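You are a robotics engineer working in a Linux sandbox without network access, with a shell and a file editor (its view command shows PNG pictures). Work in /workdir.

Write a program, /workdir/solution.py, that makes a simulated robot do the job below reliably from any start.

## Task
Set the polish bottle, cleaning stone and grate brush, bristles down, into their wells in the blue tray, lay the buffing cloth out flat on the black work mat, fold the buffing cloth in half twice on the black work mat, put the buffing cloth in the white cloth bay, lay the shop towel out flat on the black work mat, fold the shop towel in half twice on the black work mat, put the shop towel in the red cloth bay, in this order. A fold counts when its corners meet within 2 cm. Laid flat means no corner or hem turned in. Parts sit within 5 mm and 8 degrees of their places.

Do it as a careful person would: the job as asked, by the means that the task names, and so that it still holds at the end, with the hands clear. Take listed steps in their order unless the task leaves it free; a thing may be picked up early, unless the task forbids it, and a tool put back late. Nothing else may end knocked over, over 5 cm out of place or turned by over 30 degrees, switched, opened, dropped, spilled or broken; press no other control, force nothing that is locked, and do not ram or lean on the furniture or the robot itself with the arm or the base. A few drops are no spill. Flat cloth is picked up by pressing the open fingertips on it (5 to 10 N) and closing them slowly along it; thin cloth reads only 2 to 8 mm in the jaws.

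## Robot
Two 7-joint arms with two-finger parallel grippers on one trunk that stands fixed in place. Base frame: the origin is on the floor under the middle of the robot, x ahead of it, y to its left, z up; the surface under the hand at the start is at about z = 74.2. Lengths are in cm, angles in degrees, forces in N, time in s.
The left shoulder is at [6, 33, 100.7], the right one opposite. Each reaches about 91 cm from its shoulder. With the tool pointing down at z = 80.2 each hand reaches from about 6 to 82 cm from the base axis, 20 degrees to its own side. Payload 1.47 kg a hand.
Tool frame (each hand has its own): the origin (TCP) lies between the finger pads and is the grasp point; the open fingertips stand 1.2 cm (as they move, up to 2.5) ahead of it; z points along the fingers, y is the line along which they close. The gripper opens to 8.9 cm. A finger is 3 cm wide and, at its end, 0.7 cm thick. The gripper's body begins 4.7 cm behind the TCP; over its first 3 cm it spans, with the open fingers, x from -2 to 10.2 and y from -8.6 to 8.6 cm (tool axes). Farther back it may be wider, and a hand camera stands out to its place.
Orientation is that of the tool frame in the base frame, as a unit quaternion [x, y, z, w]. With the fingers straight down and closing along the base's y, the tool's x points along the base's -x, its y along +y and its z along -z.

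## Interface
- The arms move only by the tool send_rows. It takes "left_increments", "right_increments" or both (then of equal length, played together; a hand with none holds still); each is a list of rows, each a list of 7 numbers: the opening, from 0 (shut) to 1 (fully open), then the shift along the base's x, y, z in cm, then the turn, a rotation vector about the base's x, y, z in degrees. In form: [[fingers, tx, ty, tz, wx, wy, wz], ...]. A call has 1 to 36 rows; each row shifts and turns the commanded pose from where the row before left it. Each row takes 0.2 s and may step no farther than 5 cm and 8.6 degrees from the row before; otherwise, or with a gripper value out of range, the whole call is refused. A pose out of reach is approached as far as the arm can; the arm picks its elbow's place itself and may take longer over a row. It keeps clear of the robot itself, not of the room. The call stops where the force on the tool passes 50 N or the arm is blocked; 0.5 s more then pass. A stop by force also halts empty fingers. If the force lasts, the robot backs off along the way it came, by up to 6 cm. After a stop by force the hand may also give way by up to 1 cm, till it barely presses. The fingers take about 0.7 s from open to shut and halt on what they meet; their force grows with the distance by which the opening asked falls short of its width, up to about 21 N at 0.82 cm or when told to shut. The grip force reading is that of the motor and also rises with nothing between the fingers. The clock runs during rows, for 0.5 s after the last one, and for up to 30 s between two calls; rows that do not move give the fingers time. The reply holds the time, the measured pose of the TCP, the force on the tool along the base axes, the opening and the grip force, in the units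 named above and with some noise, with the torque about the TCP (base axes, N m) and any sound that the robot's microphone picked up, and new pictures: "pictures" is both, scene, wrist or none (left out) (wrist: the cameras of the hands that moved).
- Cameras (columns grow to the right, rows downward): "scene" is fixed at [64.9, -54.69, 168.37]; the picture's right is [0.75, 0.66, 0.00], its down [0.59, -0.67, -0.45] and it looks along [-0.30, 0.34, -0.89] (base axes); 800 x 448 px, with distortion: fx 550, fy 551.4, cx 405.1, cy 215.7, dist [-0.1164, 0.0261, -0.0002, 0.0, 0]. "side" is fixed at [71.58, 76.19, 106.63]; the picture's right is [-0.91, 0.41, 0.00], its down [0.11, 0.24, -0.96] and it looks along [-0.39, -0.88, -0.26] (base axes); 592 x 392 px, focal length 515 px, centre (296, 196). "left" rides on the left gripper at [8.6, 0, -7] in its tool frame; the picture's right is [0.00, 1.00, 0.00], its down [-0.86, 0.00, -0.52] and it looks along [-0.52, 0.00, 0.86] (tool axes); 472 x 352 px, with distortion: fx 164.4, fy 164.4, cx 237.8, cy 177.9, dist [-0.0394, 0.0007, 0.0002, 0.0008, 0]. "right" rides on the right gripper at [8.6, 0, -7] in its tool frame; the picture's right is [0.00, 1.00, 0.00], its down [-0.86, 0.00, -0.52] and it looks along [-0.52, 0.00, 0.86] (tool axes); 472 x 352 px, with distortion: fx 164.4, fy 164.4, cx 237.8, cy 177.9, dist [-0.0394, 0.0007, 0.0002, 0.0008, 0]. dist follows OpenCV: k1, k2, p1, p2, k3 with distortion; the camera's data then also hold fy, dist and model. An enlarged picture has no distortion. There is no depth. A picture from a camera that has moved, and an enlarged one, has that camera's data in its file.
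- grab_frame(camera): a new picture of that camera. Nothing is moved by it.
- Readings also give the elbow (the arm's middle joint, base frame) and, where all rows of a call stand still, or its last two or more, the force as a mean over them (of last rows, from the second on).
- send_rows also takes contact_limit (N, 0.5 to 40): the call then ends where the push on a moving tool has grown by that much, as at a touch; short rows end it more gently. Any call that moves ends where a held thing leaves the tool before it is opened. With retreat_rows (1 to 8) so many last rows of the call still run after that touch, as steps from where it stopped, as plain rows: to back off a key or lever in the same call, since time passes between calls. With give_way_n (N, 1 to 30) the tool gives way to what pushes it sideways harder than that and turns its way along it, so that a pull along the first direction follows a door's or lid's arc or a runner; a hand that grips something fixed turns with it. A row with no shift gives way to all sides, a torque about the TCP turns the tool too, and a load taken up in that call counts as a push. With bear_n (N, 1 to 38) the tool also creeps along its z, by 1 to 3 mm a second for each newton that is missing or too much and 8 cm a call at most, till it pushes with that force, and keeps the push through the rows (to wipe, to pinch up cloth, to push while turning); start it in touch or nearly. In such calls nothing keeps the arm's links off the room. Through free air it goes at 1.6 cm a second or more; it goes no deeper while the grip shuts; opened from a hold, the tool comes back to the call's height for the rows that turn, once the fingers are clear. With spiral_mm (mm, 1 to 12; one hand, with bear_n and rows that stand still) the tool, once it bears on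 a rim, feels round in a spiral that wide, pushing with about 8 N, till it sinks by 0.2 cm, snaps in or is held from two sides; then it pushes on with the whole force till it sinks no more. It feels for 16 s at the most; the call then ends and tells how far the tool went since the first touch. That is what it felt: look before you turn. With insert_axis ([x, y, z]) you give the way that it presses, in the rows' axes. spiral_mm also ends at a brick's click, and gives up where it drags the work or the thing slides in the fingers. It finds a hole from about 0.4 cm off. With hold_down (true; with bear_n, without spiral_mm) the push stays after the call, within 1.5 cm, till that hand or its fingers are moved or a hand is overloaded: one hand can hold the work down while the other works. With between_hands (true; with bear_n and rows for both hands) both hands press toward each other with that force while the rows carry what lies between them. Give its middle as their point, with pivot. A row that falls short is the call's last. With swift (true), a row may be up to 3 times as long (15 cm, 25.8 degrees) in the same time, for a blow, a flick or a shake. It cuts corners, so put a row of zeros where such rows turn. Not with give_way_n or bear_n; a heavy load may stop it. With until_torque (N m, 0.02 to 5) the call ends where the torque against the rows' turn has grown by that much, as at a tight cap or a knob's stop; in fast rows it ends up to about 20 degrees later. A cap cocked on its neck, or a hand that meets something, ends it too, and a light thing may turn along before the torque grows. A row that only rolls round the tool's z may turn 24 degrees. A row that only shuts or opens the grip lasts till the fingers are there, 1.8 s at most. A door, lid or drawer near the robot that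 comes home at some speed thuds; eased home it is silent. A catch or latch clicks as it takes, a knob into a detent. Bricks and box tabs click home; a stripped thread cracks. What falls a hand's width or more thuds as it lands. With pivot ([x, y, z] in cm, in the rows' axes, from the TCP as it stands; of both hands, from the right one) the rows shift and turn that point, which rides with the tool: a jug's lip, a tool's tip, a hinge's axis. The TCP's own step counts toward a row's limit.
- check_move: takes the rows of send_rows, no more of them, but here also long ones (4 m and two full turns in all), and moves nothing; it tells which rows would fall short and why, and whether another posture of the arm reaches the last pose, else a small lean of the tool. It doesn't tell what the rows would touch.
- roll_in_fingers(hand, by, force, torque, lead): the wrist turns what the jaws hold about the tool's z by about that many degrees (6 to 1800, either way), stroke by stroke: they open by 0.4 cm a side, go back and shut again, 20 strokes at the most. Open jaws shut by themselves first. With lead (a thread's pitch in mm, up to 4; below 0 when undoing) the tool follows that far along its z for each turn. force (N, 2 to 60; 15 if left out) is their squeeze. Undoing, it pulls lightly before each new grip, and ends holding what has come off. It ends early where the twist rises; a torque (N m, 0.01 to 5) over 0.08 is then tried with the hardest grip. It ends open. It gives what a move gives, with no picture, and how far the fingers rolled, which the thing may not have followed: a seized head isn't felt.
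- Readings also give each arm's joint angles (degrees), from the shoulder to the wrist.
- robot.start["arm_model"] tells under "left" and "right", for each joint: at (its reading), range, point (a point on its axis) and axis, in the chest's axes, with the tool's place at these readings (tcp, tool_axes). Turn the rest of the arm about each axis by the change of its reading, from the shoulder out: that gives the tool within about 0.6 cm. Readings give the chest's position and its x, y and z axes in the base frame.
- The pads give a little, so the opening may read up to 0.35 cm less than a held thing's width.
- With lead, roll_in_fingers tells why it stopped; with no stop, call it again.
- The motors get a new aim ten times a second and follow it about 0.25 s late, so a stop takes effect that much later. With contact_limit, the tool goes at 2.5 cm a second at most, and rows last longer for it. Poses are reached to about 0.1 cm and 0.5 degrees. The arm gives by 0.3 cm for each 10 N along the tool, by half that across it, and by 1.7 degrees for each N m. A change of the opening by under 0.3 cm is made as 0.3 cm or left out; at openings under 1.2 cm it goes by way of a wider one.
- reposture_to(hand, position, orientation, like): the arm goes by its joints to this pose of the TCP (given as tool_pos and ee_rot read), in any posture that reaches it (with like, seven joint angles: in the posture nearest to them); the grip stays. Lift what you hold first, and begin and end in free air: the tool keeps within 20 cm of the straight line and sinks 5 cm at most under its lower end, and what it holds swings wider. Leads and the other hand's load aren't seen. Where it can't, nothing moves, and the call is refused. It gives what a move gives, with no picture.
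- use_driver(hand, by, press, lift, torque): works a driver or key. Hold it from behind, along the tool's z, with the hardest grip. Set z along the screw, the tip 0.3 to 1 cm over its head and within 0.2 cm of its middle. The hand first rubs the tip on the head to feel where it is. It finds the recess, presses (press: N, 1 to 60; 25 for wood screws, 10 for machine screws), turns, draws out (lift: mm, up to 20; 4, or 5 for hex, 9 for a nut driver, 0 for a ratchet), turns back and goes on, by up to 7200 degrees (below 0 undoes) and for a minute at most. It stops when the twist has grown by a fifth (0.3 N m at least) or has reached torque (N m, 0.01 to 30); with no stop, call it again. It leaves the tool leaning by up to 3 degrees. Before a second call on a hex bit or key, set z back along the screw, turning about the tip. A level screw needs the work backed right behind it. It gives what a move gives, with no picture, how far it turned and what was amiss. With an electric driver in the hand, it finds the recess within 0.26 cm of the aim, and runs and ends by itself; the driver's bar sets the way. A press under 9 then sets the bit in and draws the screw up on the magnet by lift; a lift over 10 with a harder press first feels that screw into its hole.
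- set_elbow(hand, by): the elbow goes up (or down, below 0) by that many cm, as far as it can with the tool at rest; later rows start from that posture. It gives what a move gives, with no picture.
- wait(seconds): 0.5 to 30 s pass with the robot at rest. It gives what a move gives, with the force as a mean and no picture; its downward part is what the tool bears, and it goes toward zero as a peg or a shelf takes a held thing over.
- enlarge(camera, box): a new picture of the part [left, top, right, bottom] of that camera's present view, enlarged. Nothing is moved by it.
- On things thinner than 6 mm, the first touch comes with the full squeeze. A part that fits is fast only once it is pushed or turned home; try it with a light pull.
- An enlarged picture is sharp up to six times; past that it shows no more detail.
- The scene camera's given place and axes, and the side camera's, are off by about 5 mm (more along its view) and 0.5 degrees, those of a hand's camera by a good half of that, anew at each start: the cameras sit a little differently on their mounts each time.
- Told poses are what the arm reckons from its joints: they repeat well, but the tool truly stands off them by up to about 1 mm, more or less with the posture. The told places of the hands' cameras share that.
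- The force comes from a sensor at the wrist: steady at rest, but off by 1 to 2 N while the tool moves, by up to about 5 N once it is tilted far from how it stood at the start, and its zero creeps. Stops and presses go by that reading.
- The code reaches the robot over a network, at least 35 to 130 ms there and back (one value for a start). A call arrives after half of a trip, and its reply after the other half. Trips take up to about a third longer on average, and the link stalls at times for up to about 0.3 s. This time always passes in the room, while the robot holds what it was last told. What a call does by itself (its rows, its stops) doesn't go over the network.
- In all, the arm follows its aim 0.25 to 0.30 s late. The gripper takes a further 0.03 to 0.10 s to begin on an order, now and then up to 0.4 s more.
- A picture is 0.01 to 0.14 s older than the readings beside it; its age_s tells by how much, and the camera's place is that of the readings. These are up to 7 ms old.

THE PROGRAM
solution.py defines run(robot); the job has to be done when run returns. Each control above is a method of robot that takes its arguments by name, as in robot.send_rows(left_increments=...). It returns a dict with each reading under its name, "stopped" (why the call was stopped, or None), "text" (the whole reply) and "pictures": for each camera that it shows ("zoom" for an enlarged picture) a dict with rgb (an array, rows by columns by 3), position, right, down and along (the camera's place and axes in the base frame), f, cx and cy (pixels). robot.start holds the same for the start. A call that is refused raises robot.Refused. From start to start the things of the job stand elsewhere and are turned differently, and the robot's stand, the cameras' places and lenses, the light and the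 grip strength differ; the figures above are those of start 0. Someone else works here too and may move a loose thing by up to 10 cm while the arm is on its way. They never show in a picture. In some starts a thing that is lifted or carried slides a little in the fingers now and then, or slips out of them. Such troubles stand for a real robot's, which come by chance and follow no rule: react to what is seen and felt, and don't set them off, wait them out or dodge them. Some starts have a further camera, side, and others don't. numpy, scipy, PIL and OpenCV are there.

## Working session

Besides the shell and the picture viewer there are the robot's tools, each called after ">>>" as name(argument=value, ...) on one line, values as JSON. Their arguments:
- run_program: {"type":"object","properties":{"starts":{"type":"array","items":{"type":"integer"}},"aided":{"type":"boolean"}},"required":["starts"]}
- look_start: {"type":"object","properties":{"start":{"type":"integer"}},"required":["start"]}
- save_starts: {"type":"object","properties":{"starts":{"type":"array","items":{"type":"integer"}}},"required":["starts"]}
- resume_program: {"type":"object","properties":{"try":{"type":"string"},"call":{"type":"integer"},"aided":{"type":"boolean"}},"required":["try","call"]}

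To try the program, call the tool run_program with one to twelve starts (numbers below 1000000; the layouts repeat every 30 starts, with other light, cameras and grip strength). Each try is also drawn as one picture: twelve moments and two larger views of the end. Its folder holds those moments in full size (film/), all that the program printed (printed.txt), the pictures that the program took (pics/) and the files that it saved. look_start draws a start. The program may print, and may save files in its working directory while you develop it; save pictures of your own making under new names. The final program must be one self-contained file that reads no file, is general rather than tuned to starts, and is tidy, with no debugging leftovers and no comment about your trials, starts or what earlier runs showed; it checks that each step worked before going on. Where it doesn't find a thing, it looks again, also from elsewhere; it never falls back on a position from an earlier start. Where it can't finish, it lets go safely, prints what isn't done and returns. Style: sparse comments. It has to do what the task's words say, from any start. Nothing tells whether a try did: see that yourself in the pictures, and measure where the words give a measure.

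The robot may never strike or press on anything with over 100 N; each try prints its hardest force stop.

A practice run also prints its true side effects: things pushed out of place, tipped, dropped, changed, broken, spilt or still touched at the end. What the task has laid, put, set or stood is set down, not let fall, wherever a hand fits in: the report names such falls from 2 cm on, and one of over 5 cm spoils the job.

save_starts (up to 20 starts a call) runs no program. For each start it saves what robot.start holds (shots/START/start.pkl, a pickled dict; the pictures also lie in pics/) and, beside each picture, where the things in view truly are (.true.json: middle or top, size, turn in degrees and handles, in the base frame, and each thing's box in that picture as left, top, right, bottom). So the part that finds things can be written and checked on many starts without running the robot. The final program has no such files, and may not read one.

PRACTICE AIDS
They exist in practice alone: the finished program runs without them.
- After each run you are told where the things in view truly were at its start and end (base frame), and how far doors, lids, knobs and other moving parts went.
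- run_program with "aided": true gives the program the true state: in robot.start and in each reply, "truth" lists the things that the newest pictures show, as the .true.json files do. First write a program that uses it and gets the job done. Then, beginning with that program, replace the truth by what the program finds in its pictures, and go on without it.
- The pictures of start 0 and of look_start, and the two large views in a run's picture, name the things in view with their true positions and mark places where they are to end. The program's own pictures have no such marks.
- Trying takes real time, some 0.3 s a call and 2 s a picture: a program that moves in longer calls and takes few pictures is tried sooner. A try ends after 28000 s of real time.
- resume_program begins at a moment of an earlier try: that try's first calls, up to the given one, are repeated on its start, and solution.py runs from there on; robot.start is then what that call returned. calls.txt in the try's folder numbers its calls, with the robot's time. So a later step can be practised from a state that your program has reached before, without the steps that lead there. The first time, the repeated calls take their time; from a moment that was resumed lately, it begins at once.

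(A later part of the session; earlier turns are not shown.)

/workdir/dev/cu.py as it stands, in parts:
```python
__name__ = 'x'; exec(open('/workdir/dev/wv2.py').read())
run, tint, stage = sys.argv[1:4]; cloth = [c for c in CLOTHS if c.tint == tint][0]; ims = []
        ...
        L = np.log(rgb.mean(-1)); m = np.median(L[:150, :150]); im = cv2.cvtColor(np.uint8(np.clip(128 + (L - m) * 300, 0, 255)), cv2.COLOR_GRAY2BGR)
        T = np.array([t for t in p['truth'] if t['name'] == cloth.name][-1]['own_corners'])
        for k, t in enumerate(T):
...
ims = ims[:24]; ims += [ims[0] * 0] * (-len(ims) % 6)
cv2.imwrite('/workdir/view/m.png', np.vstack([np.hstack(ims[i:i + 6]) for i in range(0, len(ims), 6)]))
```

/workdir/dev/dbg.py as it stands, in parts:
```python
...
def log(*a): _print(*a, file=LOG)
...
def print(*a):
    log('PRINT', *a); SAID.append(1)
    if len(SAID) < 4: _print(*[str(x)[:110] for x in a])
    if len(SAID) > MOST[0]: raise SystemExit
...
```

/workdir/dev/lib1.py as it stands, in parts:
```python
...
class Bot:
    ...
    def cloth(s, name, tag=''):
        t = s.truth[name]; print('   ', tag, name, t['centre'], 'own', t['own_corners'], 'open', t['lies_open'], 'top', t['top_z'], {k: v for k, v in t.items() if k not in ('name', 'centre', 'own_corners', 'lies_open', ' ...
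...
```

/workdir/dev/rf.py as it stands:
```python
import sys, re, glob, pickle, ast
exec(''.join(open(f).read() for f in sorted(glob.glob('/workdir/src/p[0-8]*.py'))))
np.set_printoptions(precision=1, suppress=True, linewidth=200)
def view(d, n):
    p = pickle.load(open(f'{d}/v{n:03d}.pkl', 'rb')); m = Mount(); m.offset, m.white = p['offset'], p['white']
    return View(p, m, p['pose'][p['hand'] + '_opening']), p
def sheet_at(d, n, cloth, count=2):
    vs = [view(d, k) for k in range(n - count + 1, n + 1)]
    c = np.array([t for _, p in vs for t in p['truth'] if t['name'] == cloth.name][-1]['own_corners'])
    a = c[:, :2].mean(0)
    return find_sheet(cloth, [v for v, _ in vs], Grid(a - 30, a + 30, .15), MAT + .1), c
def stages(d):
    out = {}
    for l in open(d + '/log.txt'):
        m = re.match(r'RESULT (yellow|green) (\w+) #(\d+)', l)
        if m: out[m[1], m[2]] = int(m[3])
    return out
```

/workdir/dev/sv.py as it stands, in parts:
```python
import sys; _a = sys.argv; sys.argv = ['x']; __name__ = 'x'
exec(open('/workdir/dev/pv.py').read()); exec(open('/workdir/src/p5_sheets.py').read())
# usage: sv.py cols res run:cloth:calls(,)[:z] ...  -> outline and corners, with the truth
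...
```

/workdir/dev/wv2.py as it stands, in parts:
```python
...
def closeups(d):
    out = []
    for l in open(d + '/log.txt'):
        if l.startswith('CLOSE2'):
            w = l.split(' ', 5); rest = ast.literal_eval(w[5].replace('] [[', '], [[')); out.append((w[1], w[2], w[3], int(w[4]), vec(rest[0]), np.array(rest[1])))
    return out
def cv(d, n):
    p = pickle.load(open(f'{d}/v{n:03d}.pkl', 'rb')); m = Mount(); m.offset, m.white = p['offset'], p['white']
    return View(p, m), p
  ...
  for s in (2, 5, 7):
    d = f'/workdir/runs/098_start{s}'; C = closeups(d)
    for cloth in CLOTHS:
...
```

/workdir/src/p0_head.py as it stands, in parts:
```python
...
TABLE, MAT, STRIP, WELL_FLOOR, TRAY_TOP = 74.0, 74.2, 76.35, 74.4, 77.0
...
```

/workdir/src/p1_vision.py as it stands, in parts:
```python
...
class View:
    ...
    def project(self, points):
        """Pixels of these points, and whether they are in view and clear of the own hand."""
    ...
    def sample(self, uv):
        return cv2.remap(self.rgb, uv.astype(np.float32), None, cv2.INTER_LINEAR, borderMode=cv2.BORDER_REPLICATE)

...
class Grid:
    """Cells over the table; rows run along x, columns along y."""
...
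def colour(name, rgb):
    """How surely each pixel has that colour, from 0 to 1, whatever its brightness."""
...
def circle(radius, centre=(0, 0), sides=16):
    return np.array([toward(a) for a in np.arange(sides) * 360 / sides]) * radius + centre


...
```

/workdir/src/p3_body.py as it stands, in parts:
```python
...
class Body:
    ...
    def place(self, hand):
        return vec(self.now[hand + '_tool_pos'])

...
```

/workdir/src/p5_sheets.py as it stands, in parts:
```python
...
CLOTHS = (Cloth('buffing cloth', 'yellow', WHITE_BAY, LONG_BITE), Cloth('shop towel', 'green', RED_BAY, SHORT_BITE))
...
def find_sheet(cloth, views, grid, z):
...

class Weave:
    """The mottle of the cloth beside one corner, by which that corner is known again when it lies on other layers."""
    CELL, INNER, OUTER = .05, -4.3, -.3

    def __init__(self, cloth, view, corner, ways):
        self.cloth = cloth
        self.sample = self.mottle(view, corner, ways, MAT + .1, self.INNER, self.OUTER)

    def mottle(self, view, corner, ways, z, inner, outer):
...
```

```bash
cd /workdir; cat > dev/cu2.py <<'E'
__name__ = 'x'; exec(open('/workdir/dev/wv2.py').read())
ims = []
for s, tint, stage in [(2,'yellow','bay'),(11,'yellow','bay'),(12,'yellow','square'),(5,'yellow','square'),(15,'yellow','square'),(21,'yellow','square'),(2,'yellow','fold2'),(7,'yellow','fold1')]:
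    d = f'/workdir/runs/098_start{s}'; c = [c for c in closeups(d) if c[0] == tint and c[1] == stage][0]; cloth = CLOTHS[0]
    v, p = cv(d, c[3]); g = Grid((-6, -6), (2.4, 2.4), .022)
    uv, seen = v.project(np.dstack([c[4] + g.xy @ c[5], np.full(g.shape, MAT + 1.3)])); rgb = v.sample(uv)
    im = np.ascontiguousarray(np.uint8(np.clip(rgb * 170 / np.median(rgb[:200, :200, 0]), 0, 255))[:, :, ::-1])
    T = np.array([t for t in p['truth'] if t['name'] == cloth.name][-1]['own_corners'])
    for k, t in enumerate(T):
        q = v.place + (t - v.place) * (MAT + 1.3 - v.place[2]) / (t[2] - v.place[2]); a = (np.linalg.solve(c[5].T, q[:2] - c[4]) + 6) / .022
        cv2.circle(im, (int(a[1]), int(a[0])), 4, [(255, 0, 0), (0, 0, 255), (0, 120, 0), (200, 0, 200)][k], 1)
    cv2.putText(im, f'{s} {stage}', (4, 14), 0, .5, (0, 0, 255), 1); ims.append(im)
cv2.imwrite('/workdir/view/m.png', np.vstack([np.hstack(ims[i:i + 4]) for i in range(0, len(ims), 4)]))
E
python3 dev/cu2.py
```

```text
(no output)
```

View /workdir/view/m.png

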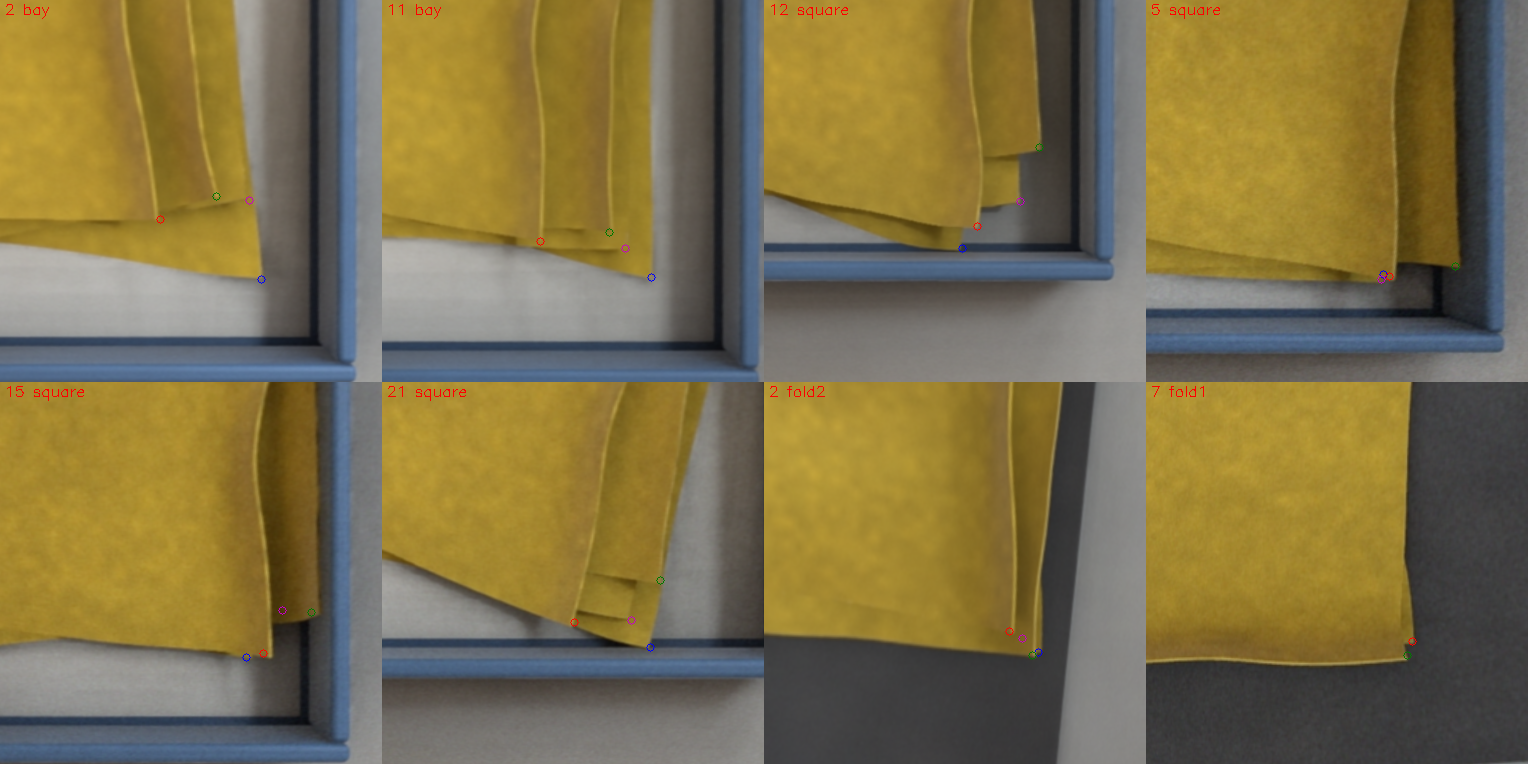

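```bash
cd /workdir; python3 - <<'E'
s = open('src/p5_sheets.py').read()
s = s[:s.index('class Weave:')] + '''def raised_corners(cloth, view, corner, ways):
    """Where the bright lines of up to two upturned edges, which run along ways[0], end; the inner one comes first."""
    steps = Grid((-7, -6), (3.5, 3.5), .04)
    rgb = view.sample(view.project(np.dstack([corner + steps.xy @ ways, np.full(steps.shape, MAT + 1.3)]))[0])
    is_cloth = colour(cloth.tint, rgb) > .5
    if is_cloth.mean() < .1:
        return []
    usual = np.median(rgb[is_cloth], axis=0)
    hue = usual - usual.mean()
    glow = cv2.GaussianBlur(np.log(np.maximum(rgb @ hue / (usual @ hue), .3)), (0, 0), sigmaX=.7, sigmaY=2)
    merit = np.clip(glow - np.maximum(np.roll(glow, 4, 1), np.roll(glow, -4, 1)), 0, .12) - .04
    ends = []
    for _ in range(2):
        total = merit.copy()
        for row in range(1, len(total)):
            last = total[row - 1]
            total[row] += np.maximum(last, np.maximum(np.roll(last, 1), np.roll(last, -1)) - .02)
        row, column = np.unravel_index(total.argmax(), total.shape)
        if total.max() < 1.5:
            break
        ends.append((steps.xy[row, column], total.max()))
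        for row in range(row, -1, -1):
            column += total[row, max(column - 1, 0):column + 2].argmax() - (column > 0)
            merit[row, max(column - 5, 0):column + 6] = -.04
    SCORES[:] = [round(float(s), 1) for end, s in sorted(ends, key=lambda e: e[0][1])]
    return [corner + end @ ways for end, _ in sorted(ends, key=lambda e: e[0][1])]
SCORES = []
'''
open('src/p5_sheets.py', 'w').write(s)
E
cat > dev/le.py <<'E'
__name__ = 'x'; exec(open('/workdir/dev/wv2.py').read())
run, tint = sys.argv[1:3]; cloth = [c for c in CLOTHS if c.tint == tint][0]
for stage in sys.argv[3].split(','):
  out = []
  for d in sorted(glob.glob(f'/workdir/runs/{run}_*'), key=lambda d: int(d.split('start')[1])):
    for c in [c for c in closeups(d) if c[0] == tint and c[1] == stage][:2]:
        v, p = cv(d, c[3]); ways = c[5][::-1] if stage == 'fold1' else c[5]
        T = np.array([t for t in p['truth'] if t['name'] == cloth.name][-1]['own_corners'])[:, :2]
        want = T[[2 if c[2] == 'right' else 3]] if stage == 'fold1' else T[[1, 2]]
        ends = raised_corners(cloth, v, c[4], ways)
        out.append(d.split('start')[1] + c[2][0] + ':' + ''.join('(%d,%d|%.0f)' % (*np.round(10 * c[5] @ (e - want[min(k, len(want) - 1)])), SCORES[k]) for k, e in enumerate(ends)))
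  print(stage, ' '.join(out))
E
python3 dev/le.py 098 yellow fold1,fold2,bay,square; python3 dev/le.py 098 green fold1
```

```text
fold1 2r:(-1,0|11) 2l: 5r:(-2,-23|6) 5l: 6r:(0,1|8) 6l: 7r:(0,1|4) 7l:(8,0|6) 11r:(-1,0|9) 11l: 12r:(0,-20|8) 12l: 15r:(0,1|10) 15l: 16r:(-1,1|8) 16l: 17r: 17l: 18r:(-1,1|10) 18l: 20r:(0,1|13) 20l: 21r:(-2,0|10) 21l:
fold2 2r:(1,1|13) 5r:(-1,0|7) 6r: 7r:(-2,2|4) 11r:(1,2|10) 12r:(-12,0|7) 15r:(-2,0|4) 16r:(-4,0|4) 16r: 17r:(1,1|8) 18r:(0,1|2) 20r: 21r:(-5,0|6)
bay 2r:(0,-1|11) 5r: 6r:(-3,1|4) 7r: 11r:(-2,0|2) 12r: 15r: 16r: 16r: 17r:(-2,0|4)(1,0|6) 18r: 20r: 21r:
square 2r:(-12,-2|5)(-2,-1|3) 5r: 6r:(-2,2|5) 7r:(4,1|6) 11r:(-34,-2|2)(-2,-1|10) 12r:(-18,0|7) 12r:(-4,0|7) 15r:(2,1|2) 17r:(2,0|11) 18r:(-10,-2|2) 20r:(-3,6|9) 21r: 21r:
fold1 2r:(0,1|14) 2l:(-2,1|2) 5r:(0,2|12) 5l: 6r: 6l: 7r:(0,1|12) 7l: 11r:(-1,2|13) 11l:(0,2|2) 12r:(0,1|9) 12l:(4,-30|8) 15r:(0,1|13) 15l:(1,1|12) 17r:(-1,0|13) 17l:(1,1|3) 18r:(0,1|13)(3,0|4) 18l:(-4,-11|9) 20r:(0,1|13) 20l:(0,1|10) 21r:(-2,1|8) 21l:
```

```bash
cd /workdir; cat > dev/le2.py <<'E'
__name__ = 'x'; exec(open('/workdir/dev/wv2.py').read())
cloth = CLOTHS[0]; ims = []
for s, stage, k in [(5,'bay',0),(7,'bay',0),(12,'bay',0),(15,'bay',0),(18,'bay',0),(20,'bay',0),(21,'bay',0),(21,'square',0),(6,'fold2',0),(20,'fold2',0),(17,'fold1',0),(2,'fold1',1),(15,'fold1',1),(20,'fold1',1)]:
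    d = f'/workdir/runs/098_start{s}'; c = [c for c in closeups(d) if c[0] == 'yellow' and c[1] == stage][k]
    view, p = cv(d, c[3]); ways = c[5][::-1] if stage == 'fold1' else c[5]; corner = c[4]
    steps = Grid((-7, -6), (3.5, 3.5), .044)
    rgb = view.sample(view.project(np.dstack([corner + steps.xy @ ways, np.full(steps.shape, MAT + 1.3)]))[0])
    is_cloth = colour(cloth.tint, rgb) > .5
    usual = np.median(rgb[is_cloth], axis=0); hue = usual - usual.mean(); col = []
    for ch in (rgb @ hue / (usual @ hue), rgb[..., 1] / usual[1]):
        glow = cv2.GaussianBlur(np.log(np.maximum(ch, .3)), (0, 0), sigmaX=.7, sigmaY=2)
        r = glow - np.maximum(np.roll(glow, 4, 1), np.roll(glow, -4, 1)); col.append(np.uint8(np.clip(r * 2000, 0, 255)))
    ims.append(np.vstack(col)); print(s, stage, p['rgb'].shape, round(p['f']), end='; ')
cv2.imwrite('/workdir/view/m.png', np.vstack([np.hstack(ims[i:i + 7]) for i in range(0, len(ims), 7)]))
E
python3 dev/le2.py
```

```text
5 bay (351, 472, 3) 577; 7 bay (351, 472, 3) 588; 12 bay (351, 472, 3) 588; 15 bay (351, 472, 3) 587; 18 bay (351, 472, 3) 590; 20 bay (351, 472, 3) 576; 21 bay (351, 472, 3) 587; 21 square (351, 472, 3) 588; 6 fold2 (351, 472, 3) 586; 20 fold2 (351, 472, 3) 587; 17 fold1 (351, 472, 3) 590; 2 fold1 (351, 472, 3) 590; 15 fold1 (351, 472, 3) 593; 20 fold1 (351, 472, 3) 587; 
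```

View /workdir/view/m.png

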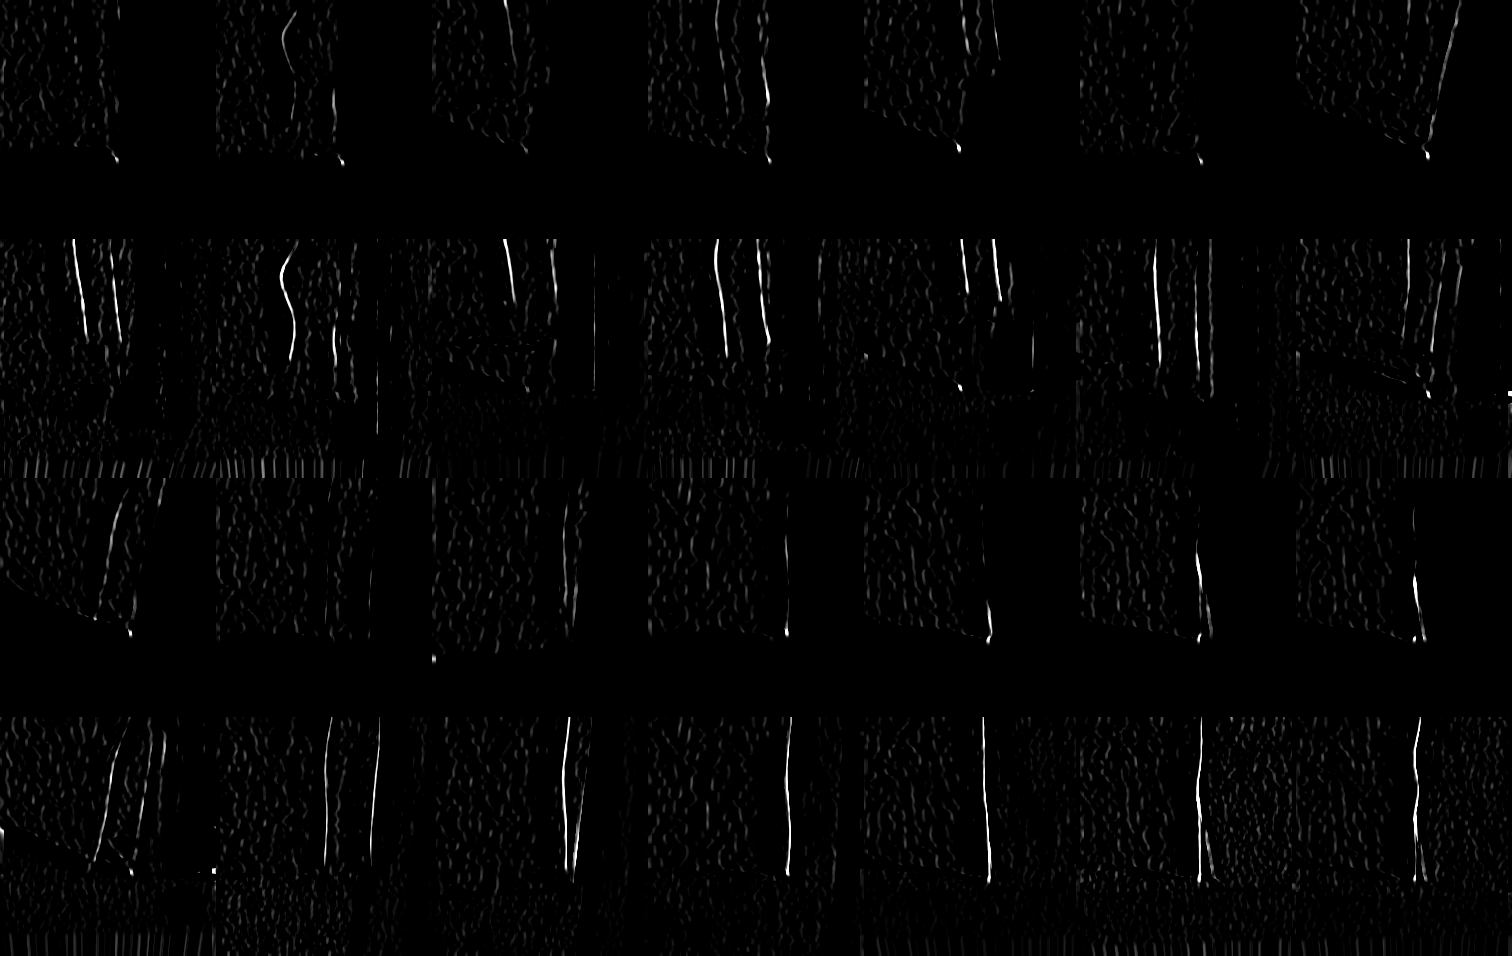

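```bash
cd /workdir; python3 - <<'E'
s = open('src/p5_sheets.py').read()
a, b = s.index("    is_cloth = colour(cloth.tint, rgb) > .5\n    if is_cloth.mean()"), s.index("    ends = []")
s = s[:a] + '''    glow = cv2.GaussianBlur(np.log(rgb[..., 1]), (0, 0), sigmaX=.7, sigmaY=2)
    ridge = (glow - np.maximum(np.roll(glow, 4, 1), np.roll(glow, -4, 1))) * (np.roll(colour(cloth.tint, rgb), 5, 1) > .2)
    merit = np.clip(ridge, 0, .09) - .027
''' + s[b:]
s = s.replace("- .02)", "- .012)").replace("= -.04", "= -.027").replace("< 1.5:", "< 1:")
open('src/p5_sheets.py', 'w').write(s)
E
python3 dev/le.py 098 yellow fold1,fold2,bay,square; python3 dev/le.py 098 green fold1,fold2,bay
```

```text
fold1 2r:(-1,-1|11) 2l:(-2,-1|11) 5r:(0,1|11) 5l:(0,-2|10) 6r:(0,0|11) 6l:(2,0|10) 7r:(1,-1|10) 7l:(3,0|11) 11r:(0,-1|11) 11l:(1,1|11) 12r:(0,0|11) 12l:(2,-3|8) 15r:(-1,0|11) 15l:(1,-1|11) 16r:(0,0|10) 16l:(5,0|10) 17r:(0,0|10) 17l:(1,0|11) 18r:(0,-1|11) 18l:(0,0|10) 20r:(1,-1|10) 20l:(1,-1|10) 21r:(-1,-1|11) 21l:(3,1|11)
fold2 2r:(1,1|10)(0,0|10) 5r:(1,0|11)(-2,-2|5) 6r:(0,1|10)(-6,0|9) 7r:(1,1|10)(0,0|11) 11r:(2,2|10)(1,1|9) 12r:(1,1|10)(-1,0|10) 15r:(0,1|10)(-1,0|8) 16r:(0,1|10)(0,0|9) 16r: 17r:(2,1|10)(1,0|9) 18r:(3,1|10)(1,0|8) 20r:(2,1|10)(-1,-1|4) 21r:(0,1|10)(0,-1|9)
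bay 2r:(1,-1|9)(1,0|7) 5r:(1,2|7)(0,1|6) 6r:(-1,1|8)(11,2|8) 7r:(0,1|7)(-1,1|3) 11r:(0,0|10)(-1,1|7) 12r:(0,-1|4)(0,0|3) 15r:(1,1|8)(2,1|7) 16r: 16r: 17r:(0,0|7)(3,0|7) 18r:(0,0|4)(-1,0|4) 20r:(0,3|8)(3,1|5) 21r:(0,0|5)(0,-1|3)
square 2r:(-2,-1|10)(6,-3|8) 5r:(0,2|6) 6r:(-1,2|10)(-8,-2|1) 7r:(0,1|7)(-1,-3|3) 11r:(0,-1|9)(0,0|10) 12r:(0,0|9)(-2,-1|4) 12r:(0,0|9)(-8,-2|3) 15r:(1,1|8)(1,1|2) 17r:(1,0|11) 18r:(0,-1|6) 20r:(-2,2|3)(0,0|8) 21r:(0,-1|6)(-1,-1|3) 21r:(1,-2|6)(-9,0|2)
fold1 2r:(0,0|11) 2l:(-1,0|11) 5r:(0,1|10) 5l:(0,-1|11) 6r:(10,-8|4) 6l:(17,-3|6) 7r:(0,0|10) 7l:(1,0|11) 11r:(-1,1|10) 11l:(0,1|12) 12r:(1,0|10) 12l:(2,0|11) 15r:(0,1|10) 15l:(1,0|11) 17r:(0,0|11) 17l:(2,0|11) 18r:(1,2|10) 18l:(0,-1|8) 20r:(0,0|10) 20l:(1,0|12) 21r:(-2,0|10) 21l:(4,1|12)
fold2 2r: 5r: 6r: 7r: 11r: 12r: 15r:(-45,18|3) 18r:(82,114|1) 20r: 21r:
bay 2r:(-45,17|3) 5r: 6r: 7r: 11r: 12r: 15r:(-44,18|2) 18r: 20r: 21r:
```

```bash
cd /workdir; cat > dev/c0.py <<'E'
__name__ = 'x'; exec(open('/workdir/dev/wv2.py').read())
for cloth in CLOTHS:
  out = []
  for d in sorted(glob.glob(f'/workdir/runs/{sys.argv[1]}_*'), key=lambda d: int(d.split('start')[1])):
    for c in [c for c in closeups(d) if c[0] == cloth.tint and c[1] == 'bay'][:1]:
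        v, p = cv(d, c[3]); ways = c[5]
        T = np.array([t for t in p['truth'] if t['name'] == cloth.name][-1]['own_corners'])[:, :2]
        s = find_sheet(cloth, [v], Grid(c[4] - 7, c[4] + 7, .05), MAT + .2)
        out.append(d.split('start')[1] + ':' + ''.join('(%d,%d)' % tuple(np.round(10 * ways @ (s.rim[(s.rim @ (ways[0] + k * ways[1])).argmax()] - T[0]))) for k in (.35, .6)))
  print(' '.join(out))
E
python3 dev/c0.py 098; python3 dev/tb.py 097,098 yellow right,left | tr '\n' ';'; grep -h "behind" runs/09[78]_*/log.txt | awk '{printf "%.0f/%s ", $3, $4}'
```

```text
2:(-1,0)(-1,0) 5:(1,0)(1,0) 6:(-1,1)(-1,1) 7:(-1,0)(-1,0) 11:(0,0)(0,0) 12:(1,-1)(1,-1) 15:(0,1)(0,1) 16:(146,-20)(145,-18) 17:(-1,-1)(-1,-1) 18:(0,0)(0,0) 20:(0,1)(0,1) 21:(1,0)(1,0)
2:(0,1)(0,1) 5:(-1,-1)(-1,-1) 6:(13,-20)(-4,12) 7:(0,-1)(0,-1) 11:(4,-9)(-9,18) 12:(0,10)(0,10) 15:(0,-1)(0,-1) 18:(12,-18)(-5,10) 20:(7,-5)(7,-5) 21:(8,-3)(-3,26)
 0 R0.26 L0.26; 1 R0.35 L0.62; 3 R0.36 L0.24; 4 R0.32 L0.21; 8 R0.39 L0.75; 9 R0.39 L0.21;10 R0.4 L0.68;13 R0.36 L0.2;14 R0.4 L0.2;16 R0.4 L0.21;19 R0.41 L0.2;26 R0.35 L0.38; 2 R0.41 L0.71; 5 R0.34 L0.19; 6 R0.36 L0.68; 7 R0.37 L0.22;11 R0.37 L0.67;12 R0.41 L0.67;15 R0.35 L0.19;16 R0.4 L0.21;17 R0.36 L0.76;18 R0.35 L0.21;20 R0.34 L0.19;21 R0.36 L0.76;0/16 0/16 0/16 0/16 0/16 0/16 0/16 0/16 0/16 0/16 0/16 0/16 0/16 0/16 0/16 0/16 0/16 0/16 0/16 0/16 0/16 0/16 0/16 0/16 1/16 0/16 3/16 0/16 0/16 1/16 0/16 0/16 0/16 0/16 3/16 0/16 2/16 0/16 0/16 0/16 2/16 0/16 0/16 0/16 2/16 0/16 4/16 0/16 
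```

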